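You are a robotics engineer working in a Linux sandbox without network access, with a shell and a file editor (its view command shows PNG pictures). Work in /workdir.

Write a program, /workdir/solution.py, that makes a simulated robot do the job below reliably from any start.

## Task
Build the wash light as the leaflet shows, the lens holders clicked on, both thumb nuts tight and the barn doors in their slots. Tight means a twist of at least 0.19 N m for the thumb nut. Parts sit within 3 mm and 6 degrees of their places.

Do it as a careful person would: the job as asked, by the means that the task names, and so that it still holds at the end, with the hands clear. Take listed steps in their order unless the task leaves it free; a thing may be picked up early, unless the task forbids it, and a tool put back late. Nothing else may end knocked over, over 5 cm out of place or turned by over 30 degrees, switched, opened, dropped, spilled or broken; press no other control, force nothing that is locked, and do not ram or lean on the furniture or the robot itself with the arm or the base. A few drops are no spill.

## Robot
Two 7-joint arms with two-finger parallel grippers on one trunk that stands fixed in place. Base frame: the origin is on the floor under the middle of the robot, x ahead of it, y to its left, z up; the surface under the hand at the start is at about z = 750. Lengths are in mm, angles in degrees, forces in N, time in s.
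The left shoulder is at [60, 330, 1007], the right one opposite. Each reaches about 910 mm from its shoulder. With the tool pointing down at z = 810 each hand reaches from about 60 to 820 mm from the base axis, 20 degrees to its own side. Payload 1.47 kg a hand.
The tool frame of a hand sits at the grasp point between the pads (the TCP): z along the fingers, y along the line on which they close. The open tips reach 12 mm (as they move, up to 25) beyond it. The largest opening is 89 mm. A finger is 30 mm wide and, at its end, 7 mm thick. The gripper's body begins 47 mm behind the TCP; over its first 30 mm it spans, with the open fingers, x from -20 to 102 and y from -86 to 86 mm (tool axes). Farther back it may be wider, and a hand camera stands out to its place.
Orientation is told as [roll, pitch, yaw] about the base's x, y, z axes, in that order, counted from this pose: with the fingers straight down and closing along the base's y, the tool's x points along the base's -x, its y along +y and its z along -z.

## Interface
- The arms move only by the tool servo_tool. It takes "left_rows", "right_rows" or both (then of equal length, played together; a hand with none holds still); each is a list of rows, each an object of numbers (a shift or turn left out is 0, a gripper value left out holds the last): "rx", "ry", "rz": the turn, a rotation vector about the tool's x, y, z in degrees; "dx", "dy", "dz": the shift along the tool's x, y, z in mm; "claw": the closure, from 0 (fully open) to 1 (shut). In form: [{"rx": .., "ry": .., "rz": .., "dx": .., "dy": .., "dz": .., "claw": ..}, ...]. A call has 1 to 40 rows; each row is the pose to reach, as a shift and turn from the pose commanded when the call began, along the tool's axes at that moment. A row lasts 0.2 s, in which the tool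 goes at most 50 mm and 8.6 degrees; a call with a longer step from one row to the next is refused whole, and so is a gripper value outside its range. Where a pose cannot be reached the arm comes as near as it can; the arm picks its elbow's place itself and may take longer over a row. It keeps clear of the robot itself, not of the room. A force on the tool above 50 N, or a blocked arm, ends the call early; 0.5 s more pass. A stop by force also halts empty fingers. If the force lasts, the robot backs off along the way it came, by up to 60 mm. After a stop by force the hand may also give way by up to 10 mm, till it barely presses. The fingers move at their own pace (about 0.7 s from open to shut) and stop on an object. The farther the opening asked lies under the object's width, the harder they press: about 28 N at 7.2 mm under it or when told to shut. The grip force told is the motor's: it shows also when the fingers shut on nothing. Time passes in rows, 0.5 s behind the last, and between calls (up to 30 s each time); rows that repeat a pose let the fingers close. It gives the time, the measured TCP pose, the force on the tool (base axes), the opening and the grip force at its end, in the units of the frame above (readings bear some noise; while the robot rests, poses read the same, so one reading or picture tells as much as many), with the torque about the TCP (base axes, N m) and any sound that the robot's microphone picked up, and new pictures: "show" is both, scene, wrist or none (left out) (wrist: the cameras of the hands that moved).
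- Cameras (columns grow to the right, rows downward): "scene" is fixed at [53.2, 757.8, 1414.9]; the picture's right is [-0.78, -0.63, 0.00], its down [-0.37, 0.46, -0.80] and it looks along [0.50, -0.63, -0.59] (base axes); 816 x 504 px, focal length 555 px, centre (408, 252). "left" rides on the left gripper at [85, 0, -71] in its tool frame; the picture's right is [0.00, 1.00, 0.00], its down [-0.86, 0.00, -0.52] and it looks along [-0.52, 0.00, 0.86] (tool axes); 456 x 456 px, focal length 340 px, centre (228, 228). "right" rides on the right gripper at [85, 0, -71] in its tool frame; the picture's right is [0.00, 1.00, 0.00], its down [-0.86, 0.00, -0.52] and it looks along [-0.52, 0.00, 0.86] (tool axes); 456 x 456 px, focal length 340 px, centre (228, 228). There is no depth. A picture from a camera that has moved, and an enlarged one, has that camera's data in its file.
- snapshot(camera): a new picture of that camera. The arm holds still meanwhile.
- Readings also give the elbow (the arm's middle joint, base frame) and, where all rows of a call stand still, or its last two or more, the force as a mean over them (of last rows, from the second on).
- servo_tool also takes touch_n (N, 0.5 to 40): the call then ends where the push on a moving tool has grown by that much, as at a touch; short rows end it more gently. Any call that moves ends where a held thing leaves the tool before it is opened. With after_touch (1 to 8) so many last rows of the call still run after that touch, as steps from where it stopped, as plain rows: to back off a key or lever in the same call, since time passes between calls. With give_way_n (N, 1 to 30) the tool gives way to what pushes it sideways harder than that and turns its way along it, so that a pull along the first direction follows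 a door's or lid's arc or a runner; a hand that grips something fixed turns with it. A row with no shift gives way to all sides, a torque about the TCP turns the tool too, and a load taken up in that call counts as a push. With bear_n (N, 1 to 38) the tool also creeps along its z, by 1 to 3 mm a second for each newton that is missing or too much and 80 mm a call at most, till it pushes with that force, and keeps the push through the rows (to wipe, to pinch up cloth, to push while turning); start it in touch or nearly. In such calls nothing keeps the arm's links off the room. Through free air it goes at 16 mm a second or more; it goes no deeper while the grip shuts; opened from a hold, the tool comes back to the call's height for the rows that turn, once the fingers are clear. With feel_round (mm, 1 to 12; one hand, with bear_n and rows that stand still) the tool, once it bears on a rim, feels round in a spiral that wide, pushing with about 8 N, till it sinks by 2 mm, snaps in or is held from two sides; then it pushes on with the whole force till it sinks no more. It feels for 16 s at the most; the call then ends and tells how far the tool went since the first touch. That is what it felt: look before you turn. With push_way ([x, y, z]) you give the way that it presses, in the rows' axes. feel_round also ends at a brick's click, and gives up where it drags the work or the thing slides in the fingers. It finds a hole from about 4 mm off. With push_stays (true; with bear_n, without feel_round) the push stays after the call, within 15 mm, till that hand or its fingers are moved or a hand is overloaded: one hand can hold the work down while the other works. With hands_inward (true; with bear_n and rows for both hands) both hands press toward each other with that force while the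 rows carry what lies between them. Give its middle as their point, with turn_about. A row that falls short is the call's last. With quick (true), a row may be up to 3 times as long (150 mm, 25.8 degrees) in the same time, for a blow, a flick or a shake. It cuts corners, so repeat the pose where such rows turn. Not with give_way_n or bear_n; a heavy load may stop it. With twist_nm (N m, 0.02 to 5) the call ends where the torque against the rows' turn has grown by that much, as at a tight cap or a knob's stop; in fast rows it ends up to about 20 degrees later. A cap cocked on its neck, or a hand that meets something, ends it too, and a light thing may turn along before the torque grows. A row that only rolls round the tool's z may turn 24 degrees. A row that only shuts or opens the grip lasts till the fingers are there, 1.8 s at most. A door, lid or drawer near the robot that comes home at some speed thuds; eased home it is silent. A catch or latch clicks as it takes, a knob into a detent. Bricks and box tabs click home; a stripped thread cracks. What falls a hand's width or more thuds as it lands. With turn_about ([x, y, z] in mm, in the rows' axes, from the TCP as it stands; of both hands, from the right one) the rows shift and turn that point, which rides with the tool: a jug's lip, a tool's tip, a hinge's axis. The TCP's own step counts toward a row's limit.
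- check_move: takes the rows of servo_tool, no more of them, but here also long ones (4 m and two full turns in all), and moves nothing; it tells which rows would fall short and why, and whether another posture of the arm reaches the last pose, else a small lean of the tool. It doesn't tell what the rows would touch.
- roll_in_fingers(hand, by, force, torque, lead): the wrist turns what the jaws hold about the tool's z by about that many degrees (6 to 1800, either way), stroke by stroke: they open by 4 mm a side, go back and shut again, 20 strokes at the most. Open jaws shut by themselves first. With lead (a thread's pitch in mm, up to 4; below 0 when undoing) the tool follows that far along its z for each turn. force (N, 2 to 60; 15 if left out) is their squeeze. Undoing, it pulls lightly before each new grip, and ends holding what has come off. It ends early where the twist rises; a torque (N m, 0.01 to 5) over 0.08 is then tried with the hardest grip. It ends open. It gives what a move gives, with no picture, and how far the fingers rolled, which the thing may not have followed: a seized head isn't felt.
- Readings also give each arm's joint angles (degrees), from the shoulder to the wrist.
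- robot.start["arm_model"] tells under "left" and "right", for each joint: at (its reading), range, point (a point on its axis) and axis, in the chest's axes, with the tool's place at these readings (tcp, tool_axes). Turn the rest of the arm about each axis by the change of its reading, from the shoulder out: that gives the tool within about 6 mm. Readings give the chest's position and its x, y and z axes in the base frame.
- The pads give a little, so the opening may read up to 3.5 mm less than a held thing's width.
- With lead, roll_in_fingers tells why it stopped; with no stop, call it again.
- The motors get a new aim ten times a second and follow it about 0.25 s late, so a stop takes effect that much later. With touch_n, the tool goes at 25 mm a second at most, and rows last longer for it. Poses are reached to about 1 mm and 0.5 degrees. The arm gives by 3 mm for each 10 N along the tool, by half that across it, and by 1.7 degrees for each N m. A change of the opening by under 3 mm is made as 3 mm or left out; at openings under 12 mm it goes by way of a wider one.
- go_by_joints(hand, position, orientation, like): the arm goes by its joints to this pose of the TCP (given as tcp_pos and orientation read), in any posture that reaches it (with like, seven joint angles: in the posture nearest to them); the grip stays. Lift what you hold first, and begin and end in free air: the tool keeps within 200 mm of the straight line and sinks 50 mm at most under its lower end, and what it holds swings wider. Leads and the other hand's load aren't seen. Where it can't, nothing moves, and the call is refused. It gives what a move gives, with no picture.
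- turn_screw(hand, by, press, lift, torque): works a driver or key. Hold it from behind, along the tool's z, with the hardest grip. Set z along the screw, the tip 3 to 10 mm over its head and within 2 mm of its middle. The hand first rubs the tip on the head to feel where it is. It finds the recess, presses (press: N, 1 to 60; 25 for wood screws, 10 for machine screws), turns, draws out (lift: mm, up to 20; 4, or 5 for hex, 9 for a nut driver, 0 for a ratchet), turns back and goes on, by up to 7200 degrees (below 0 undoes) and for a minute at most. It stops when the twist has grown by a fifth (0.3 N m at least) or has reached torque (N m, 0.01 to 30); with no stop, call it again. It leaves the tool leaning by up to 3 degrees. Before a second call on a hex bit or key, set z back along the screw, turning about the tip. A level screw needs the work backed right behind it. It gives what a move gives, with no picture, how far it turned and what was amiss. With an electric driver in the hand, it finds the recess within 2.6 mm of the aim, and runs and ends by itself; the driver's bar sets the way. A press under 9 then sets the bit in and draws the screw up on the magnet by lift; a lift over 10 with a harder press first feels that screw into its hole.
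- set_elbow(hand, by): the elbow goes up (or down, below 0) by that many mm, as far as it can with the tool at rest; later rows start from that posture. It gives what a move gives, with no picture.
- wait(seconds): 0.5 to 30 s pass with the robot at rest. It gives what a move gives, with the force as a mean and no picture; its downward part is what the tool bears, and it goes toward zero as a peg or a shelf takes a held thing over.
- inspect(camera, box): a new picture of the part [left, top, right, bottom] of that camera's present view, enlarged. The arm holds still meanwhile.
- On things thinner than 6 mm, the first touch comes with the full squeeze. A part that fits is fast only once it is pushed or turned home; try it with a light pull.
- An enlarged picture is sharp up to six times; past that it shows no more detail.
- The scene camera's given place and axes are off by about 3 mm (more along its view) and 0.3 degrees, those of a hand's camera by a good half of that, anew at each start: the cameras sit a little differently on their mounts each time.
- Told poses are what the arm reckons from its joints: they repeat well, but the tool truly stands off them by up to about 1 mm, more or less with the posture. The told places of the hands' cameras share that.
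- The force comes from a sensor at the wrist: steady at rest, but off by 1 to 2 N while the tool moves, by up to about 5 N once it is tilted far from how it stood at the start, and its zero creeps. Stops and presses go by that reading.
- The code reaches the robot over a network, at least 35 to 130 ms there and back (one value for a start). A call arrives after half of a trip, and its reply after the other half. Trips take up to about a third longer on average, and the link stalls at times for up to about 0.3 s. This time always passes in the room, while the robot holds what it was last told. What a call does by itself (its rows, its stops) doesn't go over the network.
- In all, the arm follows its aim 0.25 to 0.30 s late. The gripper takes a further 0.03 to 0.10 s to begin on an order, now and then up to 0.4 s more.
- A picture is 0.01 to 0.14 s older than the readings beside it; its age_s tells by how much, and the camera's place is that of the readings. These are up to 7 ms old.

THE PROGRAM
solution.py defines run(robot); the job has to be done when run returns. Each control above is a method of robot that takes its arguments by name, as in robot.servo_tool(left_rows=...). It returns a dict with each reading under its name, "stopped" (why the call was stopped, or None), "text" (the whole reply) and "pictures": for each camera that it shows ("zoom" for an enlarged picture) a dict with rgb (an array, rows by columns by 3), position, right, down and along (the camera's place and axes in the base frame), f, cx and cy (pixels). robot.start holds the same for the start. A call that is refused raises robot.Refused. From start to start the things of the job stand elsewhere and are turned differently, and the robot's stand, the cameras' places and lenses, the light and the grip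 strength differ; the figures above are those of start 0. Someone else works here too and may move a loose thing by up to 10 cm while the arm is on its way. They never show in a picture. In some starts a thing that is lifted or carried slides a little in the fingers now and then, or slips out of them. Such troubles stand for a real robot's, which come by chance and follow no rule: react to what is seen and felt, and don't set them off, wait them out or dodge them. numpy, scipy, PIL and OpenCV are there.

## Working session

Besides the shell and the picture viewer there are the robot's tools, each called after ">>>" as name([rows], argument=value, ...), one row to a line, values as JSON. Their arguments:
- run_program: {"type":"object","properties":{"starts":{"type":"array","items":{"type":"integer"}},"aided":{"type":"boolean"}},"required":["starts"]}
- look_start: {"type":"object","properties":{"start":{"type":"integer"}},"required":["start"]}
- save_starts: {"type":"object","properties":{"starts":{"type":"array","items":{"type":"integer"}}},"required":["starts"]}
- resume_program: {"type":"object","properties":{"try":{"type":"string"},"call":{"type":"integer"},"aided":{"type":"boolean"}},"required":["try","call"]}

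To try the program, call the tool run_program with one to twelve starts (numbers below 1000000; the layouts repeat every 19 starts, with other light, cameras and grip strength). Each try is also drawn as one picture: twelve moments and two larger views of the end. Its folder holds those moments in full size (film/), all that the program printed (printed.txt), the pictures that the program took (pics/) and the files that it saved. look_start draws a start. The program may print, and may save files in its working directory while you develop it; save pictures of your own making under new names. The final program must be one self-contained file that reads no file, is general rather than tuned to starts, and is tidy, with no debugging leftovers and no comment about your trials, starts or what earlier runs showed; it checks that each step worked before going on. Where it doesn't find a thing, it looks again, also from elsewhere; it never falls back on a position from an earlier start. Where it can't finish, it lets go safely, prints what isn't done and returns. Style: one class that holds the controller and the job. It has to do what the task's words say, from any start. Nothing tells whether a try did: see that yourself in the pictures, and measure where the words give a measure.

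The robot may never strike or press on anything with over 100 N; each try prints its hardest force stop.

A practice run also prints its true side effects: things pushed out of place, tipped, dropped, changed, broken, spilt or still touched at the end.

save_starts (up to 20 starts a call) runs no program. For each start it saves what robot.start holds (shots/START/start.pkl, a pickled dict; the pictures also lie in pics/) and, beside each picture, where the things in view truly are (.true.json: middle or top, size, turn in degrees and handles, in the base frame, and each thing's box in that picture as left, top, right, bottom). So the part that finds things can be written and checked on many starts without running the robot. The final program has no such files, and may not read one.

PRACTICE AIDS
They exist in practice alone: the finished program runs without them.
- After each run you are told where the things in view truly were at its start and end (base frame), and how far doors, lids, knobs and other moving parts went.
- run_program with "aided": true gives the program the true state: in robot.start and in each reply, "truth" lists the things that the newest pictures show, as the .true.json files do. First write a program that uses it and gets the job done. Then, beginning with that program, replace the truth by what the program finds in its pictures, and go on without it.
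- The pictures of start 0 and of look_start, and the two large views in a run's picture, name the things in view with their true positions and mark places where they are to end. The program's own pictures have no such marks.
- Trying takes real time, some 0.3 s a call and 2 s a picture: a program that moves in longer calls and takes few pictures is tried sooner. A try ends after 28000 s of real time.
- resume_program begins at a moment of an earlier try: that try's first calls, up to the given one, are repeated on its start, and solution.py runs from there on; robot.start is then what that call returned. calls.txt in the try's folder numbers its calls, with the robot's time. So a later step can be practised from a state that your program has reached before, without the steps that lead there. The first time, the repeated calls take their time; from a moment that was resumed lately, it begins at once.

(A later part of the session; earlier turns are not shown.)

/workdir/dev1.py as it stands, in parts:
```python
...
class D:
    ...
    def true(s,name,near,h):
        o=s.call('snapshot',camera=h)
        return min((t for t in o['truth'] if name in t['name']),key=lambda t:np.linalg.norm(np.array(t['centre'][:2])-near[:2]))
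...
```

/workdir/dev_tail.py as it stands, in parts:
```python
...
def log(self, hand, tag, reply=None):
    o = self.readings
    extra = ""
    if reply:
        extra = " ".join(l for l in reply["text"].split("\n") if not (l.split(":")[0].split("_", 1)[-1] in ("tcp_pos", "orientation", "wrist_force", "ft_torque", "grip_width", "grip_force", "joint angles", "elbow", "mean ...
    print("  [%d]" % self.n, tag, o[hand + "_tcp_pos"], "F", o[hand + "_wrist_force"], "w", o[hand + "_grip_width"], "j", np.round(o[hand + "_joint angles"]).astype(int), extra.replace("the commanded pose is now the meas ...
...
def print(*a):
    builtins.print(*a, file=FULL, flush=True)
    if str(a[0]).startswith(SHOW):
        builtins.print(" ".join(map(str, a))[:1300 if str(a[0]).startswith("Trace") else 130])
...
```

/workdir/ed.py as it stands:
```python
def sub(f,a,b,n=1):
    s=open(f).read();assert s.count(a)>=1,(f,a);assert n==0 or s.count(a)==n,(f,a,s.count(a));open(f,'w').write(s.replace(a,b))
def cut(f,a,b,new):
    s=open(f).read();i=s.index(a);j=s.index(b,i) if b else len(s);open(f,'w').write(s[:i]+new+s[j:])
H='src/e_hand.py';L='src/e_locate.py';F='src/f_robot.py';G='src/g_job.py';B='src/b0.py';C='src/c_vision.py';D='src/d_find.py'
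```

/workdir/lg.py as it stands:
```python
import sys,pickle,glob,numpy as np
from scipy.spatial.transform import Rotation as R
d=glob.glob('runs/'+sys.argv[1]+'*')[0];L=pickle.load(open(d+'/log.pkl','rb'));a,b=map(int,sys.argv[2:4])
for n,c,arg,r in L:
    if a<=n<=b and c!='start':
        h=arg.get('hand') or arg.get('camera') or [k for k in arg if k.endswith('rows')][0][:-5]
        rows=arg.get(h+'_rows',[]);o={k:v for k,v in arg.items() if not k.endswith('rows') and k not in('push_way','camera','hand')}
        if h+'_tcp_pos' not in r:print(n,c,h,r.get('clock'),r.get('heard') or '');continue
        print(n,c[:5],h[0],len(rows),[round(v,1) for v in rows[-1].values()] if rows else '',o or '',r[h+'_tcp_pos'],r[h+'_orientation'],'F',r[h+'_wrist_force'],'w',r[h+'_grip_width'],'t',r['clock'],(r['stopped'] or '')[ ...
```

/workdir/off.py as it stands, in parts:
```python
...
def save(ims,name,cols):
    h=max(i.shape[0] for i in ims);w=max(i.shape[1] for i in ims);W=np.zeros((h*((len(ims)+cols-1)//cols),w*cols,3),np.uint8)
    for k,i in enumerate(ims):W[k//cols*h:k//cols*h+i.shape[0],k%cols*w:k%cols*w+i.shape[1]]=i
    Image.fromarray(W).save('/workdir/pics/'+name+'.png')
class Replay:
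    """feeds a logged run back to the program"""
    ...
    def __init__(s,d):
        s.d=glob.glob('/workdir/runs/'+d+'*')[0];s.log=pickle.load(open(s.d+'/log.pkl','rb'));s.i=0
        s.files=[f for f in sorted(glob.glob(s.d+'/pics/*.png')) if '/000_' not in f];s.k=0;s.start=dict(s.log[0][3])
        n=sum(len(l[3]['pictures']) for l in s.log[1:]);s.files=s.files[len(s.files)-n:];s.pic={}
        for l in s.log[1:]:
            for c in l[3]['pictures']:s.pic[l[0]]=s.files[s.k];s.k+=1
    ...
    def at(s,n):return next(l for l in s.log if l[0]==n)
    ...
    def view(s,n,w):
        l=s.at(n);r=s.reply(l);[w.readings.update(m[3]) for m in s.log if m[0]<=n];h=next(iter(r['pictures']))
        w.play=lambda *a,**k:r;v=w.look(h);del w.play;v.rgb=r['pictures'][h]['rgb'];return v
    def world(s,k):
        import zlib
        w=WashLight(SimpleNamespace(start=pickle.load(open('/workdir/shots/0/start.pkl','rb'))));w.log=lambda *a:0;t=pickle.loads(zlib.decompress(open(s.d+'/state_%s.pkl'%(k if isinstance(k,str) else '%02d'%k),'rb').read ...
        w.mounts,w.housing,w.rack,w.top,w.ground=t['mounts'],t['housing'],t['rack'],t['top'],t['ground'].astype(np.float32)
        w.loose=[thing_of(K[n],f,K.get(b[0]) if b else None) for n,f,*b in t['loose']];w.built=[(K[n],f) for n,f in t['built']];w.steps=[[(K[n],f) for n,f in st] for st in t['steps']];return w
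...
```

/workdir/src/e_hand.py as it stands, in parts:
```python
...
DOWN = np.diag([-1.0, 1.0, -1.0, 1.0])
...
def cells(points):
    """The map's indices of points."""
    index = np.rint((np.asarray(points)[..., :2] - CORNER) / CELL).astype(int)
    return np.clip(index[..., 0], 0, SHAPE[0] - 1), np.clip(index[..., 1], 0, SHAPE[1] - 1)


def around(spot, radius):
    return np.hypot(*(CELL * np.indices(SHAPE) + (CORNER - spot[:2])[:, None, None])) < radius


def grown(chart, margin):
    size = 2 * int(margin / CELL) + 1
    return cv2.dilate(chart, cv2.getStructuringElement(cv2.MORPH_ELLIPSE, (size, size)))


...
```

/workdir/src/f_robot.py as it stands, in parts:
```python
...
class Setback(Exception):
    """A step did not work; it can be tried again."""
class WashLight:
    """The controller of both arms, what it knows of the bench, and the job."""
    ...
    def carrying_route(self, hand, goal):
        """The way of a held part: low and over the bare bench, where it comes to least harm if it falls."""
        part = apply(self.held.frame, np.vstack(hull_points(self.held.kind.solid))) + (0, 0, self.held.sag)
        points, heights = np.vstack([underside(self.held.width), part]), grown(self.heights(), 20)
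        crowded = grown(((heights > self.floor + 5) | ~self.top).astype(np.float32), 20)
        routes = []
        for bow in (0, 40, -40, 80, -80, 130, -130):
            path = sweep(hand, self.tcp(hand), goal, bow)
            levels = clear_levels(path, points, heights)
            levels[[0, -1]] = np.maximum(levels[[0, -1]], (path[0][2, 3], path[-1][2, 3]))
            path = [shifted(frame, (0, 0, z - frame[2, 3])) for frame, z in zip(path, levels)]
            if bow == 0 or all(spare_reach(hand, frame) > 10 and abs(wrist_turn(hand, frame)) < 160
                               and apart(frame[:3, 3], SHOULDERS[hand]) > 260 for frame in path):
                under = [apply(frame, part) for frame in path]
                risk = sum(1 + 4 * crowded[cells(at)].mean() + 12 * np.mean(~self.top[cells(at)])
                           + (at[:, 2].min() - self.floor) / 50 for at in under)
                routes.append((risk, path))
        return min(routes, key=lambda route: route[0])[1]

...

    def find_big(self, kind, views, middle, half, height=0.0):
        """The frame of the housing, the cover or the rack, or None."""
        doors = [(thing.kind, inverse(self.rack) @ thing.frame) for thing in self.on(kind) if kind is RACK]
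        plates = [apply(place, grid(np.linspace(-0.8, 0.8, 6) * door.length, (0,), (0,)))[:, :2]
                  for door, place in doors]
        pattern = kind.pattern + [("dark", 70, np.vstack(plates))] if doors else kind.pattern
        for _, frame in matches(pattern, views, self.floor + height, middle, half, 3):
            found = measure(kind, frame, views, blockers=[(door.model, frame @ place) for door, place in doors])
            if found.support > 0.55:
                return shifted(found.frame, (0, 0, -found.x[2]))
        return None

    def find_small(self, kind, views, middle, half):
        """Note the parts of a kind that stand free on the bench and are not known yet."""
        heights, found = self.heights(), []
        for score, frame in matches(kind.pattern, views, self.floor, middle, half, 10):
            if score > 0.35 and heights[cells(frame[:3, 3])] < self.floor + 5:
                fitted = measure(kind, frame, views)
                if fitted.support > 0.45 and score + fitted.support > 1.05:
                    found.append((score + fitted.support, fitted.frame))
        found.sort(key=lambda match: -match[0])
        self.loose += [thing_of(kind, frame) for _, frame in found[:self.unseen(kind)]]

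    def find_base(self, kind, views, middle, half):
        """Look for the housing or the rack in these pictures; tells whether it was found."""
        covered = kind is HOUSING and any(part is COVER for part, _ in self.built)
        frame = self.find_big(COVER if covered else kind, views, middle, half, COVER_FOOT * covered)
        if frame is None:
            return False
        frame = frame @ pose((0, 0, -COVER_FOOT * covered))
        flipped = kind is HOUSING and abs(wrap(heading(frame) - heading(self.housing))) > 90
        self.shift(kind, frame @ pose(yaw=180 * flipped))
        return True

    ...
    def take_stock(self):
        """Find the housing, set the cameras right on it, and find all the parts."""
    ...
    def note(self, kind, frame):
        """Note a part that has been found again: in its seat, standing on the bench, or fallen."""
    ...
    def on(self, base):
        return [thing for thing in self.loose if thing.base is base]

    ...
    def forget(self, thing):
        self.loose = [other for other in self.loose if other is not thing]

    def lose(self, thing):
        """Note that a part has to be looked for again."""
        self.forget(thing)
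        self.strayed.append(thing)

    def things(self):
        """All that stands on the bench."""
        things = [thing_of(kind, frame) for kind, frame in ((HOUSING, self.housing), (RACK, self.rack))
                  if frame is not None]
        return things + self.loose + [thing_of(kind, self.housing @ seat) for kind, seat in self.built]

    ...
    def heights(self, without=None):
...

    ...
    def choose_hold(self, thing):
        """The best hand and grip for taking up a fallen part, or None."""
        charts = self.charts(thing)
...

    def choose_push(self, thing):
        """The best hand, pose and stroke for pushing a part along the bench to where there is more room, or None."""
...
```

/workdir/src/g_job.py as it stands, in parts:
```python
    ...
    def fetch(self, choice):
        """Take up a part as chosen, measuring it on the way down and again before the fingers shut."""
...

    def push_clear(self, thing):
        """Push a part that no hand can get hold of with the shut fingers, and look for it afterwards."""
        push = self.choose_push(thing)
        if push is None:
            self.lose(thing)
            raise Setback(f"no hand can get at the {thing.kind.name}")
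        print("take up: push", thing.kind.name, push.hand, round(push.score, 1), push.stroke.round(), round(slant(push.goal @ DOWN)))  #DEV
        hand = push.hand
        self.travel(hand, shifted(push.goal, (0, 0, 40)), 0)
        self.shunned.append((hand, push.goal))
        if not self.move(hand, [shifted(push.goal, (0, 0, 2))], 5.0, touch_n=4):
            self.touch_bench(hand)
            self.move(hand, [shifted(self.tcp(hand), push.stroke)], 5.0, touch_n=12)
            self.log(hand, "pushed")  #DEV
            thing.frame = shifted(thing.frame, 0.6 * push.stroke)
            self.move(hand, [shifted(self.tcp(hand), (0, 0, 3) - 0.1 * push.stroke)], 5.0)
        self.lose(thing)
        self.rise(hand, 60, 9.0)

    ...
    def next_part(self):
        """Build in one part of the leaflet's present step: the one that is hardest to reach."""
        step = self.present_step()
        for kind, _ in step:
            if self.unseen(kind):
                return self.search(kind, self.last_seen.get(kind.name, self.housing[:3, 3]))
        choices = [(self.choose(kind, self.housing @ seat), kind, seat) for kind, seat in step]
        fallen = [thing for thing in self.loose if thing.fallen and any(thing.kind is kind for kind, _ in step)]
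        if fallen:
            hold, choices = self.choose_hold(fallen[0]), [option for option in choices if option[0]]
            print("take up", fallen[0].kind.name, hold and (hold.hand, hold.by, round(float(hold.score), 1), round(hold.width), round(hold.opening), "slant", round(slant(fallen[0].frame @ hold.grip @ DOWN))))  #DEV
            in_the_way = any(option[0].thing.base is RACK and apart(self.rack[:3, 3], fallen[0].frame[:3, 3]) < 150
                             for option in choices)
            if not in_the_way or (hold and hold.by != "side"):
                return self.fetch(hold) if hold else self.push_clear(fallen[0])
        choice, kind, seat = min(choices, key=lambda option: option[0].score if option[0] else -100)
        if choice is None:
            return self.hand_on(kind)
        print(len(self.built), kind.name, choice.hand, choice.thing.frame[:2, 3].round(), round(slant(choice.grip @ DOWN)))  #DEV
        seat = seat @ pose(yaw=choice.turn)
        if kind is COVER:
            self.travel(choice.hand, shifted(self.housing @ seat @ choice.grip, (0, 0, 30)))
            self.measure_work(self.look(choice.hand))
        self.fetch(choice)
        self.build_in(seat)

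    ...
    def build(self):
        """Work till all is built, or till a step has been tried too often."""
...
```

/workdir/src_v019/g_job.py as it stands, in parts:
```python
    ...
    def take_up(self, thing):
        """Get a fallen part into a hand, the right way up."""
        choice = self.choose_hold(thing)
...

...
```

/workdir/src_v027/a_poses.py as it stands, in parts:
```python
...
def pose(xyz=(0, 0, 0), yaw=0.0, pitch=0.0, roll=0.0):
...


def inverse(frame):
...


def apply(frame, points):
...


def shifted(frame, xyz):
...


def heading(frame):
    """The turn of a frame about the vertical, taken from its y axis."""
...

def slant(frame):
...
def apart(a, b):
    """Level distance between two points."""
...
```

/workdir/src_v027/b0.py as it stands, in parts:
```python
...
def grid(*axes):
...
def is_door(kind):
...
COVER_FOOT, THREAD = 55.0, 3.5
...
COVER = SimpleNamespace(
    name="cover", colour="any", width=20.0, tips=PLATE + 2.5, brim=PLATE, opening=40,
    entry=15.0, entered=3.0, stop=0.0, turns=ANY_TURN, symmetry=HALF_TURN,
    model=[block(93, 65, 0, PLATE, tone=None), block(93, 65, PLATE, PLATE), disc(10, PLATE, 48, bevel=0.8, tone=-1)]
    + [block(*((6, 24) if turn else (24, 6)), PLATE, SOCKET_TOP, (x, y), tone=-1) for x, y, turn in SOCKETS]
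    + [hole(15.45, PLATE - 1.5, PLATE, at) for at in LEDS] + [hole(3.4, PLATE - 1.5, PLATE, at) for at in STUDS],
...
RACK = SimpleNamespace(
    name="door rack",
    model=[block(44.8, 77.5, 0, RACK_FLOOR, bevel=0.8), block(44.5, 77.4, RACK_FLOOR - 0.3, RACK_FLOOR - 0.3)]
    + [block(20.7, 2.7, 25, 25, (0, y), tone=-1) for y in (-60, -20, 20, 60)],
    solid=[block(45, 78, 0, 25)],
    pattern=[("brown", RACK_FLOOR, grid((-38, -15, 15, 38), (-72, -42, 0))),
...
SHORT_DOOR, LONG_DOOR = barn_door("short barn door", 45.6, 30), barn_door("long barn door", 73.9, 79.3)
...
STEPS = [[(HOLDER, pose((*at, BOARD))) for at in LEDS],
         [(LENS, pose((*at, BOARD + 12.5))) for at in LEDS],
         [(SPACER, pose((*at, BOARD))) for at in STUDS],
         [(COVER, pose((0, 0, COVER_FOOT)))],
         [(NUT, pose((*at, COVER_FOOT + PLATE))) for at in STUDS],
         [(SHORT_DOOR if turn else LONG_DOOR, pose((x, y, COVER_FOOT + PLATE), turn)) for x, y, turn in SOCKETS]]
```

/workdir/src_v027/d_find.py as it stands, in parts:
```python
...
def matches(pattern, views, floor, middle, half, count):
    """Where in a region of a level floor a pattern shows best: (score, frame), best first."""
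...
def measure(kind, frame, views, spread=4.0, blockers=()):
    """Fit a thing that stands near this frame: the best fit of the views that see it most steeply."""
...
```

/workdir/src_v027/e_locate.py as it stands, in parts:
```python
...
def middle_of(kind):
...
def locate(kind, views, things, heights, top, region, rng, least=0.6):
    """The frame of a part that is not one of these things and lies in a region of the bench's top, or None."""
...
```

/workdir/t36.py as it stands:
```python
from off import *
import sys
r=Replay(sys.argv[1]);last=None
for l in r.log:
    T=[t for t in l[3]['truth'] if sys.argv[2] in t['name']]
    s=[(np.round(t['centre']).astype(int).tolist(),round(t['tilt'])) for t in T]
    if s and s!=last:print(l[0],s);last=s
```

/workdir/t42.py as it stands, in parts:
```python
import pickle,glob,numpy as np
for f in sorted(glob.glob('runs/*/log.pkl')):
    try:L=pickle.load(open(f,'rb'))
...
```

```bash
cd /workdir && cat > t43.py <<'EOF'
from off import *
r=Replay('031_start46');w=r.world('b82')
print(w.housing[:3,3],w.rack[:3,3],[(t.kind.name,t.frame[:3,3].round()) for t in w.loose if is_door(t.kind)])
views=[r.view(n,w) for n in range(83,93) if r.at(n)[3]['pictures']]
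fr=locate(LONG_DOOR,views,w.things(),w.heights(),w.top,w.top&around((673,-136),190),w.rng)
w.note(LONG_DOOR,fr);th=w.loose[-1];print(th.frame.round(2))
def rep(tag):
    h=w.choose_hold(th);p=w.choose_push(th)
    print(tag,h and (h.hand,h.by,round(h.score,1),h.width,h.opening),p and (p.hand,round(p.score,1),p.stroke.round()))
rep('now')
H=w.heights();im=np.clip((H-750)*2,0,255).astype(np.uint8)[150:450,200:500];save([cv2.resize(np.dstack([im,im,im+40*w.top[150:450,200:500].astype(np.uint8)])[::-1,::-1],None,fx=2,fy=2)],'a',1)
doors=w.on(RACK)
w.forget([d for d in doors if d.kind is LONG_DOOR][0]);rep('long gone')
seats=sorted(w.steps[-1],key=lambda s:-apart((w.housing@s[1])[:3,3],th.frame[:3,3]))
for k,s in seats:
    w.built.append((k,s));rep('built '+k.name+str((w.housing@s)[:2,3].round()))
EOF
python3 t43.py
```

```text
[576.27 -61.68 750.  ] [ 577.9  -291.93  750.  ] [('short barn door', array([ 518., -293.,  764.])), ('short barn door', array([ 558., -292.,  764.])), ('long barn door', array([ 638., -291.,  764.]))]
  locate 1.0 [ 673. -136.  751.] 91
  noted long barn door [ 673. -136.  751.] tilt 91
[[   0.      0.02    1.    636.84]
 [   1.     -0.     -0.   -136.1 ]
 [   0.      1.     -0.02  751.97]
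 [   0.      0.      0.      1.  ]]
now None None
long gone ('right', 'side', np.float64(7.5), 58.3, 74.3) None
built short barn door[577.  24.] ('right', 'side', np.float64(7.5), 58.3, 74.3) None
built long barn door[518. -61.] ('right', 'side', np.float64(7.5), 58.3, 74.3) None
built long barn door[634. -62.] None None
built short barn door[ 576. -148.] None None
```

View /workdir/pics/a.png

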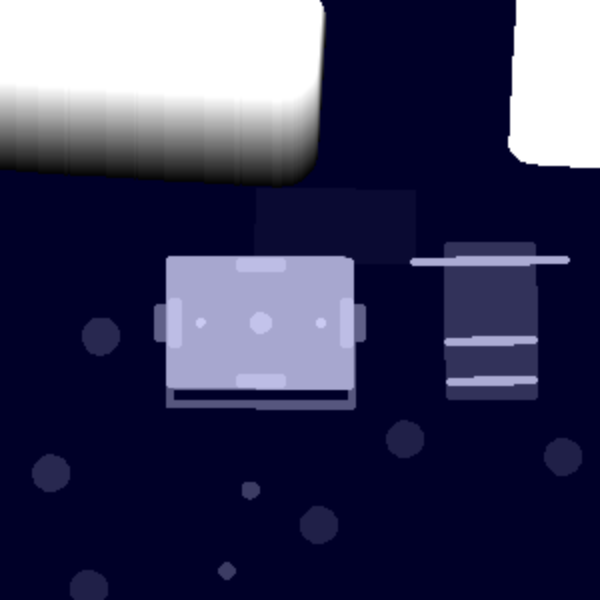

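```bash
cd /workdir && python3 - <<'EOF'
from ed import *
sub(F,'''        crowded = grown(((heights > self.floor + 5) | ~self.top).astype(np.float32), 20)
        routes = []
''','''        crowded = grown(((heights > self.floor + 5) | ~self.top).astype(np.float32), 20)
        hemmed_in = grown((self.ground > self.floor + 5).astype(np.float32), 70)
        hazard, routes = 4 * crowded + 6 * hemmed_in + 12 * ~self.top, []
''')
sub(F,'''                risk = sum(1 + 4 * crowded[cells(at)].mean() + 12 * np.mean(~self.top[cells(at)])
                           + (at[:, 2].min() - self.floor) / 50 for at in under)
''','''                risk = sum(1 + hazard[cells(at)].mean() + (at[:, 2].min() - self.floor) / 50 for at in under)
''')
cut(G,"    def push_clear(self, thing):","        print(\"take up: push\"",'''    def take_up(self, thing, others):
        """Take up a fallen part or push it clear; tells False if these others have to make room first."""
        hold = self.choose_hold(thing)
        print("take up", thing.kind.name, hold and (hold.hand, hold.by, round(float(hold.score), 1), round(hold.width), round(hold.opening), "slant", round(slant(thing.frame @ hold.grip @ DOWN))))  #DEV
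        by_rack = any(other.base is RACK for other in others) and apart(self.rack[:3, 3], thing.frame[:3, 3]) < 150
        if by_rack and (hold is None or hold.by == "side"):
            return False
        push = None if hold else self.choose_push(thing)
        if hold:
            self.fetch(hold)
        elif push:
            self.push_clear(thing, push)
        elif not others:
            self.lose(thing)
            raise Setback(f"no hand can get at the {thing.kind.name}")
        return bool(hold or push)

    def push_clear(self, thing, push):
        """Push a part that no hand can get hold of with the shut fingers, and look for it afterwards."""
''')
cut(G,"        if fallen:\n            hold, choices","        choice, kind, seat = min(",'''        if fallen:
            choices = [option for option in choices if option[0]]
            if self.take_up(fallen[0], [choice.thing for choice, _, _ in choices]):
                return
            spot = apply(fallen[0].frame, middle_of(fallen[0].kind))
            choices = [max(choices, key=lambda option: apart((self.housing @ option[2])[:3, 3], spot)
                           - apart(option[0].thing.frame[:3, 3], spot))]
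''')
EOF
grep -n "def next_part" -A30 src/g_job.py
cat > e5.py <<'EOF'
def EXPERIMENT(w):
    global COVER_FOOT
    COVER_FOOT -= 5.5
    for st in STEPS[3:]:
        for k, s in st:
            s[2, 3] -= 5.5
    w.build()
EOF
python3 build.py dev runs/031_start46/state_b82.pkl e5.py; grep -n "call" runs/031_start46/full.txt | head; sed -n 80,84p runs/031_start46/calls.txt
```

```text
398:    def next_part(self):
399-        """Build in one part of the leaflet's present step: the one that is hardest to reach."""
400-        step = self.present_step()
401-        for kind, _ in step:
402-            if self.unseen(kind):
403-                return self.search(kind, self.last_seen.get(kind.name, self.housing[:3, 3]))
404-        choices = [(self.choose(kind, self.housing @ seat), kind, seat) for kind, seat in step]
405-        fallen = [thing for thing in self.loose if thing.fallen and any(thing.kind is kind for kind, _ in step)]
406-        if fallen:
407-            choices = [option for option in choices if option[0]]
408-            if self.take_up(fallen[0], [choice.thing for choice, _, _ in choices]):
409-                return
410-            spot = apply(fallen[0].frame, middle_of(fallen[0].kind))
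411-            choices = [max(choices, key=lambda option: apart((self.housing @ option[2])[:3, 3], spot)
412-                           - apart(option[0].thing.frame[:3, 3], spot))]
413-        choice, kind, seat = min(choices, key=lambda option: option[0].score if option[0] else -100)
414-        if choice is None:
415-            return self.hand_on(kind)
416-        print(len(self.built), kind.name, choice.hand, choice.thing.frame[:2, 3].round(), round(slant(choice.grip @ DOWN)))  #DEV
417-        seat = seat @ pose(yaw=choice.turn)
418-        if kind is COVER:
419-            self.travel(choice.hand, shifted(self.housing @ seat @ choice.grip, (0, 0, 30)))
420-            self.measure_work(self.look(choice.hand))
421-        self.fetch(choice)
422-        self.build_in(seat)
423-
424-    def hand_on(self, kind):
425-        """Take up a part that no hand can both take and set in, to give it a better place on the bench."""
426-        choice = self.choose(kind, None)
427-        if choice is not None:
428-            return self.fetch(choice)
2077 lines
4:mark 0 call 45 t 119.0
15:mark 1 call 61 t 154.2
22:mark 1 call 72 t 186.4
28:mark 1 call 82 t 209.1
34:mark 1 call 92 t 237.2
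40:mark 1 call 102 t 265.9
46:mark 1 call 112 t 294.9
52:mark 1 call 122 t 323.5
58:mark 1 call 132 t 352.5
80 204.8 s servo_tool
81 208.3 s servo_tool
82 209.1 s servo_tool
83 218.5 s servo_tool
84 219.4 s servo_tool
```

>>> resume_program(try="031_start46", call=82, aided=true)

```text
start 46: the program ran to its end; ended at 794 s after 231 calls; force stops 0; side effects: none; picture: runs/032_start46/film.png
truly, at the start (base frame, mm): wash light housing middle [565.0, -62.0, 800.0], turned 90.0 degrees; frosted lens middle [442.0, -364.0, 758.0], turned -148.0 degrees; frosted lens middle [459.0, -206.0, 758.0], turned -101.0 degrees; frosted lens middle [309.0, 110.0, 758.0], turned -156.0 degrees; frosted lens middle [372.0, -121.0, 758.0], turned 176.0 degrees; front cover middle [592.0, 280.0, 774.0], turned 104.0 degrees; cover spacer middle [328.0, -28.0, 765.0], turned -44.0 degrees; cover spacer middle [409.0, -52.0, 765.0], turned -5.0 degrees; long barn door middle [639.0, -291.0, 800.0], turned -89.0 degrees; long barn door middle [599.0, -292.0, 800.0], turned -89.0 degrees; short barn door middle [557.0, -292.0, 800.0], turned -89.0 degrees; short barn door middle [517.0, -293.0, 800.0], turned -89.0 degrees; lens holder middle [269.0, 242.0, 760.0], turned -45.0 degrees; lens holder middle [439.0, 273.0, 760.0], turned -90.0 degrees; lens holder middle [563.0, 98.0, 760.0], turned -70.0 degrees; lens holder middle [425.0, 147.0, 760.0], turned 28.0 degrees
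truly, at the end (base frame, mm): wash light housing middle [565.0, -62.0, 800.0], turned 90.0 degrees; frosted lens middle [442.0, -364.0, 758.0], turned -148.0 degrees; frosted lens middle [459.0, -206.0, 758.0], turned -101.0 degrees; frosted lens middle [309.0, 110.0, 758.0], turned -156.0 degrees; frosted lens middle [372.0, -121.0, 758.0], turned 176.0 degrees; front cover middle [576.0, -62.0, 823.0], turned 90.0 degrees; cover spacer middle [328.0, -28.0, 765.0], turned -44.0 degrees; cover spacer middle [409.0, -52.0, 765.0], turned -5.0 degrees; long barn door middle [518.0, -61.0, 869.0], turned -90.0 degrees; long barn door middle [634.0, -61.0, 869.0], turned 90.0 degrees; short barn door middle [577.0, 25.0, 869.0], turned 180.0 degrees; short barn door middle [576.0, -148.0, 869.0], turned 180.0 degrees; lens holder middle [269.0, 242.0, 760.0], turned -45.0 degrees; lens holder middle [439.0, 273.0, 760.0], turned -90.0 degrees; lens holder middle [563.0, 98.0, 760.0], turned -70.0 degrees; lens holder middle [425.0, 147.0, 760.0], turned 28.0 degrees
  search long barn door [ 673. -136.  752.]
  noted long barn door [ 673. -136.  752.] tilt 91
take up long barn door None
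take up long barn door ('right', 'side', 7.5, 58, 74, 'slant', 1)
   [115] servo_tool stopped=stopped in row 1 (right hand): the held thing left the tool; the commanded pose is now the measured on
Trying again: the fingers did not get it.
  search long barn door [ 673. -136.  752.]
  noted long barn door [ 681. -134.  752.] tilt 91
take up long barn door ('right', 'side', 2.5, 58, 74, 'slant', 1)
   [134] servo_tool stopped=stopped in row 1 (right hand): the held thing left the tool; the commanded pose is now the measured on
Trying again: the fingers did not get it.
  search long barn door [ 681. -134.  752.]
  noted long barn door [ 687. -132.  752.] tilt 92
take up long barn door ('right', 'side', -1.6, 58, 74, 'slant', 2)
Trying again: the fingers did not get it.
  search long barn door [ 687. -132.  752.]
  noted long barn door [ 691. -132.  752.] tilt 91
take up long barn door ('right', 'side', -7.5, 58, 74, 'slant', 1)
   [172] servo_tool stopped=stopped in row 1 (right hand): the held thing left the tool; the commanded pose is now the measured on
Trying again: the fingers did not get it.
  search long barn door [ 691. -132.  752.]
  noted long barn door [ 698. -129.  752.] tilt 91
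take up long barn door ('right', 'side', -7.8, 58, 74, 'slant', 1)
   [191] servo_tool stopped=stopped in row 1 (right hand): the held thing left the tool; the commanded pose is now the measured on
Trying again: the fingers did not get it.
  search long barn door [ 698. -129.  752.]
  noted long barn door [ 704. -128.  751.] tilt 92
take up long barn door ('right', 'side', -10.8, 58, 74, 'slant', 20)
   [215] servo_tool stopped=stopped in row 21 (right hand): the held thing left the tool; the commanded pose is now the measured o
Trying again: it slipped out of the fingers.
  search long barn door [ 340. -240.  764.]
  noted long barn door [ 341. -241.  751.] tilt 91
take up long barn door ('left', 'foot', 17.6, 40, 56, 'slant', 1)
  TRUE held long barn door [-0.9  0.4  1.9] tilt 45 46
  shown [-0.47  1.98  1.25 -0.32 -0.34] 0.94 261
Trying again: the rack is not where it was.
  search door rack [ 545. -324.  750.]
The wash light is built.
peak MB 223 limit (-1, -1)
```

```bash
cd /workdir && python3 lg.py 032_start46 108 117 | cut -c1-220; python3 lg.py 032_start46 149 154 | cut -c1-220;  python3 lg.py 032_start46 207 216 | cut -c1-220; python3 t36.py 032_start46 "short barn" | tail; tail -32 runs/032_start46/full.txt | cut -c1-150
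```

```text
108 servo r 1 [0.0] {'show': 'wrist'} [493.8, -55.2, 968.1] [-0.2, 0.0, -15.4] F [-0.4, 0.6, 0.1] w 88.8 t 273.8  
109 servo r 20 [-114.1, -27.2, 67.1, -0.3, -0.5, 134.9, 0.2]  [596.7, -111.5, 900.8] [0.4, 0.0, -149.9] F [-0.2, 0.3, 0.0] w 74.9 t 279.2  
110 servo r 18 [35.5, 106.7, 64.5, -0.5, -1.8, 120.2, 0.2]  [680.9, -186.6, 837.6] [1.4, 0.0, 89.8] F [-0.5, 0.7, 0.4] w 74.9 t 284.2  
111 servo r 1 [0.0] {'show': 'wrist'} [680.9, -186.6, 837.6] [1.4, 0.0, 89.8] F [-0.5, 0.6, 0.3] w 74.9 t 285.9  
112 servo r 15 [-0.2, -0.5, 65.5, 0.1, -0.1, -0.0] {'touch_n': 6} [680.5, -186.2, 771.8] [1.4, 0.0, 89.8] F [-0.5, 1.0, 0.2] w 74.9 t 289.7  
113 servo r 1 [0.3]  [680.5, -186.3, 771.9] [1.4, 0.0, 89.8] F [-0.4, 1.0, 0.4] w 63.6 t 290.7  
114 servo r 10 [0.0, -0.1, 6.0, 0.0, -0.0, 0.0] {'touch_n': 2.5} [680.7, -186.0, 771.2] [1.1, 0.0, 89.8] F [-1.3, 0.6, 1.5] w 63.6 t 292.7 stopped in row 7 (right hand): the force on the tool changed 
115 servo r 1 [0.5]  [681.7, -185.1, 775.4] [0.7, 0.0, 89.7] F [-1.5, 0.7, 1.7] w 46.3 t 294.4 stopped in row 1 (right hand): the held thing left the tool; 
116 servo r 1 [0.2]  [681.9, -185.2, 774.7] [0.7, 0.0, 89.7] F [-0.4, 0.4, 0.2] w 74.4 t 295.7  
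117 servo r 5 [0.0, 0.5, -45.0, 0.0, 0.0, -0.0]  [681.5, -185.3, 820.5] [0.7, 0.0, 89.7] F [0.0, 0.6, 0.1] w 74.4 t 297.4  
149 servo r 1 [0.0] {'show': 'wrist'} [698.5, -182.3, 833.8] [1.8, -0.3, 93.6] F [-0.6, 0.9, -0.1] w 74.9 t 384.4  
150 servo r 14 [-0.1, -1.2, 64.5, 0.1, 0.1, -0.0] {'touch_n': 6} [698.0, -181.4, 768.9] [1.8, -0.3, 93.6] F [-0.1, 0.9, 0.1] w 74.9 t 388.0  
151 servo r 1 [0.3]  [699.3, -181.4, 771.1] [1.4, -0.3, 93.6] F [1.6, 1.1, 2.3] w 64.3 t 389.1  
152 servo r 10 [0.0, -0.1, 6.0, -0.0, -0.0, 0.0] {'touch_n': 2.5} [699.3, -181.4, 771.1] [1.3, -0.3, 93.7] F [0.3, 0.6, 0.6] w 64.1 t 390.2 stopped in row 3 (right hand): the force on the tool changed 
153 servo r 1 [0.5]  [699.5, -181.6, 776.8] [1.9, -0.3, 93.7] F [-1.5, 0.5, 7.9] w 47.3 t 392.3  
154 servo r 1 [0.2]  [699.6, -181.6, 776.3] [2.0, -0.3, 93.7] F [-0.2, 1.1, 0.0] w 74.4 t 393.7  
207 servo r 15 [0.1, 0.3, 65.9, 0.0, 0.2, 0.2] {'touch_n': 6} [720.4, -172.4, 774.1] [1.8, -20.2, 99.4] F [-0.8, 0.7, -0.2] w 74.9 t 536.6  
208 servo r 1 [0.3]  [720.2, -173.0, 775.1] [1.6, -20.1, 99.4] F [-0.4, 0.6, 1.9] w 64.1 t 537.7  
209 servo r 10 [2.1, -0.2, 5.6, -0.0, 0.0, 0.0] {'touch_n': 2.5} [720.6, -172.9, 775.0] [1.6, -20.1, 99.4] F [-1.1, 0.6, 1.7] w 63.6 t 539.4 stopped in row 6 (right hand): the force on the tool changed 
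210 servo r 1 [0.5]  [720.8, -173.2, 776.4] [1.4, -20.0, 99.5] F [0.7, 0.0, 2.7] w 58.3 t 540.5  
211 servo r 5 [-9.0, 0.6, -24.8, -0.0, 0.0, 0.0]  [720.6, -172.4, 800.7] [1.7, -20.0, 99.4] F [-0.4, 1.0, -0.7] w 58.3 t 542.1  
212 servo r 28 [22.3, 374.9, -42.0, -1.9, 20.1, -20.1]  [358.7, -273.3, 843.3] [0.1, -0.2, 120.2] F [-0.7, 0.7, -1.0] w 58.3 t 548.6  
213 servo r 1 [-1.2, -0.5, 0.3, 0.1, 0.2, 0.2] {'touch_n': 10} [358.1, -271.7, 843.9] [-0.2, 0.2, 120.2] F [-0.4, 0.9, -1.0] w 58.3 t 549.5  
214 servo r 3 [0.4, -0.1, 10.9, -0.2, -0.2, 0.2] {'touch_n': 6} [358.3, -272.2, 832.8] [0.1, -0.1, 119.7] F [-0.6, 1.0, -0.9] w 58.3 t 550.8  
215 servo r 21 [0.0, -0.3, 30.8, 0.1, 0.1, -0.3] {'touch_n': 4} [358.7, -272.2, 801.6] [-0.1, 0.1, 120.2] F [-0.3, 0.8, 0.0] w 46.8 t 555.6 stopped in row 21 (right hand): the held thing left the tool 
216 servo r 5 [0.1, -0.1, -45.0, 0.0, -0.0, 0.0]  [358.8, -272.3, 846.4] [-0.2, 0.2, 120.2] F [-0.5, 0.9, 0.0] w 46.8 t 557.2  
0 [([557, -292, 800], 0), ([517, -293, 800], 0)]
287 [([557, -292, 800], 0), ([576, -148, 910], 1)]
293 [([557, -292, 800], 0), ([576, -148, 869], 0)]
302 [([576, 25, 909], 0), ([576, -148, 869], 0)]
308 [([577, 25, 869], 0), ([576, -148, 869], 0)]
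  [234] grip [310.9, -264.4, 775.5] F [-1.3, 0.6, 2.8] w 40.1 j [ 42  53  35  80 -31  56 -62] 
  [245] grip [399.6, -67.4, 1065.7] F [-0.5, 1.0, 0.2] w 1.9 j [-30 -32  38 133  66  79 -13] 
  TRUE held long barn door [-0.9  0.4  1.9] tilt 45 46
  shown [-0.47  1.98  1.25 -0.32 -0.34] 0.94 261
  work [-0.04 -0.11 -0.74  0.05] 0.94 505 [0.05 0.04 0.1  0.04]
  [263] down 1.4 off [0.5 0.4] [633.9, -60.7, 904.1] F [-0.5, 1.2, 0.1] w 1.9 j [-11  50  58  75 -41  77 -43] 
  end 1.4
  placed [ 0.53 -1.55 -0.97  0.03 -2.01] 0.97 221 [0.12 0.13 0.28 0.07 0.14]
mark 3 call 269 t 686.6
3 short barn door right [ 544. -264.] 0
  rack [ 7.7 -0.4  0.5  0.2] 0.34 227
Trying again: the rack is not where it was.
mark 3 call 273 t 696.5
  search door rack [ 545. -324.  750.]
3 short barn door right [ 517. -293.] 0
  rack [-0.3  0.1  0.1 -0.1] 0.94 669
  rack [ 0.   0.1 -0.5 -0.2] 0.88 331
  [283] grip [516.9, -292.2, 832.7] F [-0.6, 1.5, -0.3] w 1.9 j [ 18  10 -13 130   4  41 -89] 
  work [ 0.14  0.17 -0.6   0.05] 0.91 427 [0.06 0.05 0.12 0.05]
  [289] down 0.1 off [-0.5 -0.1] [576.7, -146.9, 901.7] F [-1.2, 1.3, 2.1] w 1.9 j [ 27  19  -8 104   2  57  18] 
  end 0.1
  placed [-0.28  0.29  0.99  0.04  0.92] 0.91 127 [0.18 0.22 0.46 0.17 0.22]
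mark 4 call 293 t 744.6
4 short barn door right [ 557. -292.] 0
  rack [ 0.8 -0.  -0.4  0.1] 0.91 787
  rack [-0.5 -0.2 -0.6  0. ] 0.88 648
  [298] grip [557.4, -292.3, 832.0] F [-0.6, 1.1, -0.1] w 1.9 j [ 10  16  -6 121   2  43 -88] 
  work [ 0.18  0.47 -0.63  0.07] 0.96 484 [0.05 0.05 0.12 0.05]
  [304] down 0.2 off [-0.3 -0.1] [576.4, 25.4, 901.1] F [-1.2, 0.6, 2.5] w 1.9 j [37 34 -4 80  2 66 34] 
  end 0.2
  placed [-0.9   0.43  1.31  0.02  2.72] 0.76 107 [0.22 0.25 0.54 0.18 0.24]
The wash light is built.
```

```bash
cd /workdir && for f in runs/0[23]*/full.txt; do grep -A6 -E "^take up .*'side', [-0-9.]+, (58|72)," $f | awk -v f=$f '/^take up/{printf "\n%s %s", substr(f,6,11), substr($0,9)} /grip/{printf " | w %s Fz %s", $(NF-9), $10} /Trying/{printf " | %s", substr($0,14)}' | cut -c1-150 | sed 's/barn door//' ; done | grep -v '^$' | head -40; grep -n "def matches" -A32 src/d_find.py; grep -n "^def measure" -A14 src/*.py
```

```text
031_start30 long  ('right', 'side', 5.3, 58, 74, 'slant', 33) | w 58.4 Fz w
031_start30 short  ('right', 'side', 7.5, 72, 88, 'slant', 8) | w 72.0 Fz w
031_start35 short  ('right', 'side', 4.5, 72, 88, 'slant', 14) | w w Fz w
032_start46 long  ('right', 'side', 7.5, 58, 74, 'slant', 1) | w 46.3 Fz w |  the fingers did not get it.
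032_start46 long  ('right', 'side', 2.5, 58, 74, 'slant', 1) | w 46.3 Fz w |  the fingers did not get it.
032_start46 long  ('right', 'side', -1.6, 58, 74, 'slant', 2) | w 47.3 Fz w |  the fingers did not get it.
032_start46 long  ('right', 'side', -7.5, 58, 74, 'slant', 1) | w 46.1 Fz w |  the fingers did not get it.
032_start46 long  ('right', 'side', -7.8, 58, 74, 'slant', 1) | w 46.1 Fz w |  the fingers did not get it.
032_start46 long  ('right', 'side', -10.8, 58, 74, 'slant', 20) | w 58.3 Fz w |  it slipped out of the fingers.
54:def matches(pattern, views, floor, middle, half, count):
55-    """Where in a region of a level floor a pattern shows best: (score, frame), best first."""
56-    size = max(abs(points).max() for _, _, points in pattern)
57-    cell = 2.0 if size < 40 else 3.0
58-    rim = int(1.5 * size / cell) + 2
59-    rows, columns = (int(2 * h / cell) for h in half)
60-    corner = np.subtract(middle[:2], half)
61-    maps = [plan_view(views, colour, floor + z, corner - rim * cell, (rows + 2 * rim, columns + 2 * rim), cell)
62-            for colour, z, _ in pattern]
63-    best, turns = np.zeros((rows, columns), np.float32), np.zeros((rows, columns))
64-    for turn in range(0, 360, 5) if size >= 40 else (0,):
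65-        score = 1.0
66-        for chart, (_, _, points) in zip(maps, pattern):
67-            cells = np.rint(points @ pose(yaw=turn)[:2, :2].T / cell).astype(int) + rim
68-            score = score * sum(chart[i:i + rows, j:j + columns] for i, j in cells) / len(cells)
69-        turns[score > best] = turn
70-        best = np.maximum(best, score)
71-    best **= 2 / len(maps)
72-    best[best < ndimage.maximum_filter(best, 7)] = 0
73-    found = []
74-    while len(found) < count and best.max() > 0.15:
75-        i, j = map(int, np.unravel_index(best.argmax(), best.shape))
76-        found.append((float(best[i, j]), pose([*(corner + cell * np.array([i, j])), floor], turns[i, j])))
77-        cv2.circle(best, (j, i), int(size / cell), 0, -1)
78-    return found
79-
80-
81-def nudged(frame, x):
82-    """A frame shifted by two or three numbers and, with a fourth, turned about its own upright."""
83-    x = np.r_[x, 0, 0]
84-    return shifted(frame, x[:3]) @ pose(yaw=x[3])
85-
86-
src/d_find.py:87:def measure(kind, frame, views, spread=4.0, blockers=()):
src/d_find.py-88-    """Fit a thing that stands near this frame: the best fit of the views that see it most steeply."""
src/d_find.py-89-    top = apply(frame, (0, 0, kind.model[0].high))
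src/d_find.py-90-    views = [view for view in views if sample(view.open, project(view, top[None, None])[0])[0, 0] > 0.5] or views
src/d_find.py-91-    views = sorted(views, key=lambda view: apart(view.camera[:3, 3], top))[:3]
src/d_find.py-92-    square = kind.model[0].form == "block" and slant(frame) < 5
src/d_find.py-93-    spreads = (spread, spread, 0.4, spread * 0.6) if square else (spread, spread)
src/d_find.py-94-    fits = [fit(kind.model, [view], lambda x, _: nudged(frame, x), spreads, blockers, reach=2.5 * spread + 2)
src/d_find.py-95-            for view in views]
src/d_find.py-96-    return max(fits, key=lambda found: found.support * min(found.count, 40))
src/d_find.py-97-
src/d_find.py-98-
src/d_find.py-99-def with_yoke(frame, views):
src/d_find.py-100-    """The housing's frame, turned so that its y axis points to the yoke."""
src/d_find.py-101-    def seen_through(side):
```

```bash
cd /workdir && cat > t44.py <<'EOF'
from off import *
import sys
r=Replay('032_start46');w=r.world('02');true=w.rack.copy()
ns=[l[0] for l in r.log[1:] if l[3]['pictures'] and l[0]<230]
groups=[];g=[]
for n in ns:
    if g and n-g[-1]>3:groups.append(g);g=[]
    g.append(n)
groups.append(g)
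for g in groups:
    if len(g)<4:continue
    views=[r.view(n,w) for n in g[:5]]
    kind=RACK
    doors=[(t.kind,inverse(w.rack)@t.frame) for t in w.on(kind)]
    plates=[apply(p,grid(np.linspace(-.8,.8,6)*d.length,(0,),(0,)))[:,:2] for d,p in doors]
    pattern=kind.pattern+[("dark",70,np.vstack(plates))]
    out=[]
    for s,fr in [(9,true)]+matches(pattern,views,750,true[:3,3],(60,60),3):
        f=measure(kind,fr,views,blockers=[(d.model,fr@p) for d,p in doors])
        out.append((round(s,2),f.frame[:2,3].round().tolist(),round(heading(f.frame)),round(f.support,2),f.count))
    print(g,*out,sep='\n   ')
EOF
python3 t44.py
```

```text
[84, 86, 88, 90, 92, 95, 97]
   (9, [578.0, -292.0], -89, 0.84, 512)
   (0.52, [545.0, -325.0], -179, 0.52, 188)
   (0.31, [614.0, -289.0], 29, 0.12, 92)
[119, 121, 123, 125, 127, 130]
   (9, [578.0, -292.0], -89, 0.96, 587)
   (0.51, [545.0, -324.0], -179, 0.67, 189)
   (0.3, [626.0, -291.0], -89, 0.42, 274)
[138, 140, 142, 144, 146, 149]
   (9, [578.0, -291.0], -89, 0.99, 600)
   (0.52, [545.0, -324.0], -179, 0.5, 172)
[157, 159, 161, 163, 165, 168]
   (9, [578.0, -292.0], -89, 0.98, 597)
   (0.5, [545.0, -325.0], -179, 0.56, 179)
[176, 178, 180, 182, 184, 187]
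   (9, [578.0, -291.0], -89, 0.98, 596)
   (0.51, [545.0, -325.0], -179, 0.62, 188)
[195, 197, 199, 201, 203, 206]
   (9, [578.0, -292.0], -89, 0.99, 602)
   (0.52, [545.0, -325.0], -179, 0.5, 181)
[218, 220, 222, 224, 226]
   (9, [577.0, -291.0], -89, 0.95, 265)
   (0.6, [577.0, -291.0], -89, 0.95, 270)
```

```bash
cd /workdir && python3 - <<'EOF'
from ed import *
sub(D,"cv2.circle(best, (j, i), int(size / cell), 0, -1)","cv2.circle(best, (j, i), int(min(size, 30) / cell), 0, -1)")
cut(F,"    def find_big(","    def find_small(",'''    def find_big(self, kind, views, middle, half, height=0.0, known=()):
        """The frame of the housing, the cover or the rack, or None; frames known from before are tried as well."""
        doors = [(thing.kind, inverse(self.rack) @ thing.frame) for thing in self.on(kind) if kind is RACK]
        plates = [apply(place, grid(np.linspace(-0.8, 0.8, 6) * door.length, (0,), (0,)))[:, :2]
                  for door, place in doors]
        pattern = kind.pattern + [("dark", 70, np.vstack(plates))] if doors else kind.pattern
        frames = [*known, *(frame for _, frame in matches(pattern, views, self.floor + height, middle, half, 6))]
        fits = [measure(kind, frame, views, blockers=[(door.model, frame @ place) for door, place in doors])
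                for frame in frames]
        print("  big", kind.name, [(round(f.support, 2), f.count) for f in fits])  #DEV
        found = max((found for found in fits if found.support > 0.55),
                    key=lambda found: found.support * min(found.count, 150), default=None)
        return found and shifted(found.frame, (0, 0, -found.x[2]))

''')
cut(F,"        frame = self.find_big(COVER if covered else kind","        flipped =",'''        seat = pose((0, 0, COVER_FOOT * covered))
        known = shifted((self.rack if kind is RACK else self.housing), (0, 0, 0)) @ seat
        frame = self.find_big(COVER if covered else kind, views, middle, half, COVER_FOOT * covered, [known])
        if frame is None:
            return False
        frame = frame @ inverse(seat)
''')
sub(F,"shifted((self.rack if kind is RACK else self.housing), (0, 0, 0)) @ seat","(self.rack if kind is RACK else self.housing) @ seat")
EOF
cat > t45.py <<'EOF'
from off import *
import sys,io,contextlib
for d in sorted(glob.glob('runs/'+sys.argv[1]+'*/log.pkl')):
    r=Replay(d.split('/')[1])
    if r.log[0][2]:continue
    w=WashLight(r);w.log=lambda *a:0;t=time.time();o=io.StringIO()
    try:
        with contextlib.redirect_stdout(o):w.take_stock()
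    except BaseException as e:print(d,'EXC',repr(e));continue
    T=r.log[0][3]['truth']+[t for l in r.log[1:46] for t in l[3]['truth']]
    err=[round(min([apart(apply(th.frame,middle_of(th.kind)),u['centre']) for u in T if th.kind.name.split()[-1] in u['name']]+[99]),1) for th in w.loose]
    print(d[5:-8],round(time.time()-t),len(w.loose),max(err),[l[6:] for l in o.getvalue().splitlines() if l.startswith('  big')][int(sys.argv[2]):],flush=True)
EOF
nproc; (python3 t45.py 025_start5 3 & python3 t45.py 025_start4 3 & python3 t45.py 028 0; wait) 2>&1 | cut -c1-420
```

```text
2
025_start50 15 17 3.2 ['door rack [(0.13, 61), (0.91, 239), (0.18, 53), (0.6, 240), (0.47, 245), (0.31, 87), (0.3, 113)]', 'cover [(0.98, 909), (0.42, 236), (0.23, 210), (0.38, 353), (0.17, 149), (0.22, 69)]']
028_start103 16 17 99 ['housing [(1.0, 439), (0.7, 134), (0.41, 160), (0.42, 183), (0.42, 185), (0.52, 136)]', 'housing [(1.0, 438), (0.61, 191), (0.6, 192), (0.44, 156), (0.39, 154), (0.4, 155)]', 'housing [(1.0, 440), (0.42, 147), (0.64, 191), (0.41, 145), (0.42, 146), (0.43, 149)]', 'door rack [(0.14, 56), (0.9, 273), (0.47, 204), (0.22, 88), (0.49, 156), (0.52, 135), (0.2, 54)]', 'cover [(0.94, 483), (0.41, 195),
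025_start40 18 17 99 ['door rack [(0.35, 177), (0.83, 292), (0.18, 73), (0.45, 203), (0.57, 206), (0.17, 91), (0.42, 133)]', 'cover [(0.88, 778), (0.36, 181), (0.11, 102), (0.24, 220), (0.22, 200), (0.18, 171)]']
025_start51 17 17 99 ['door rack [(0.2, 94), (0.89, 261), (0.59, 242), (0.37, 184), (0.55, 212), (0.54, 167), (0.15, 46)]', 'cover [(0.98, 682), (0.48, 444), (0.33, 160), (0.13, 124), (0.22, 148), (0.15, 137)]']
025_start42 15 17 99 ['door rack [(0.16, 63), (0.93, 279), (0.41, 248), (0.49, 248), (0.6, 176), (0.61, 209), (0.2, 77)]', 'cover [(0.96, 892), (0.38, 106), (0.19, 172), (0.45, 226), (0.27, 170), (0.25, 116)]']
028_start108 16 17 2.4 ['housing [(0.96, 422), (0.39, 171), (0.56, 247), (0.39, 169), (0.64, 172), (0.28, 122)]', 'housing [(1.0, 437), (0.42, 145), (0.38, 159), (0.41, 161), (0.47, 207), (0.1, 33)]', 'housing [(1.0, 440), (0.42, 146), (0.43, 147), (0.47, 165), (0.44, 191), (0.51, 124)]', 'door rack [(0.14, 59), (0.77, 296), (0.23, 46), (0.54, 213), (0.54, 180), (0.38, 176), (0.15, 47)]', 'cover [(1.0, 694), (0.44, 4
025_start52 16 17 99 ['door rack [(0.0, 0), (0.97, 410), (0.51, 192), (0.17, 74), (0.64, 220), (0.45, 142)]', 'cover [(0.85, 787), (0.34, 312), (0.15, 140), (0.16, 121), (0.25, 232), (0.16, 150)]']
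028_start111 14 17 99 ['housing [(0.97, 313), (0.36, 158), (0.39, 170), (0.43, 187), (0.42, 184), (0.38, 166)]', 'housing [(1.0, 438), (0.52, 230), (0.42, 143), (0.38, 144), (0.43, 151), (0.5, 164)]', 'housing [(1.0, 440), (0.42, 150), (0.42, 150), (0.43, 150), (0.43, 151), (0.51, 134)]', 'door rack [(0.13, 54), (0.83, 277), (0.44, 128), (0.53, 271), (0.66, 216), (0.26, 83), (0.06, 30)]', 'cover [(0.97, 596), (0.38, 
025_start48 16 17 99 ['door rack [(0.16, 76), (0.8, 285), (0.46, 165), (0.43, 200), (0.42, 188), (0.5, 156), (0.45, 183)]', 'cover [(0.99, 507), (0.39, 359), (0.26, 240), (0.21, 139), (0.17, 157), (0.15, 136)]']
025_start53 11 17 99 ['door rack [(0.16, 68), (0.97, 299), (0.66, 205), (0.26, 89), (0.71, 318), (0.48, 296), (0.71, 236)]', 'cover [(0.89, 820), (0.43, 320), (0.18, 116), (0.18, 77), (0.29, 166), (0.19, 56)]']
028_start112 11 17 99 ['housing [(0.96, 230), (0.4, 168), (0.52, 147), (0.34, 149), (0.43, 163), (0.39, 170)]', 'housing [(1.0, 440), (0.51, 166), (0.5, 220), (0.62, 191), (0.41, 143), (0.08, 30)]', 'housing [(1.0, 437), (0.51, 167), (0.51, 167), (0.4, 168), (0.28, 121), (0.07, 29)]', 'door rack [(0.4, 175), (0.93, 450), (0.7, 195), (0.5, 267), (0.36, 134), (0.41, 189), (0.68, 243)]', 'cover [(0.92, 787), (0.36, 210)
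025_start54 5 17 99 ['door rack [(0.08, 36), (0.86, 281), (0.19, 61), (0.14, 87), (0.45, 130), (0.44, 159), (0.08, 42)]', 'cover [(0.95, 580), (0.38, 350), (0.17, 158), (0.25, 230), (0.16, 143), (0.17, 146)]']
025_start55 5 17 2.4 ['door rack [(0.3, 123), (0.91, 416), (0.21, 106), (0.61, 187), (0.51, 271), (0.43, 196), (0.52, 175)]', 'cover [(0.95, 804), (0.36, 211), (0.22, 163), (0.14, 130), (0.2, 130), (0.15, 139)]']
```

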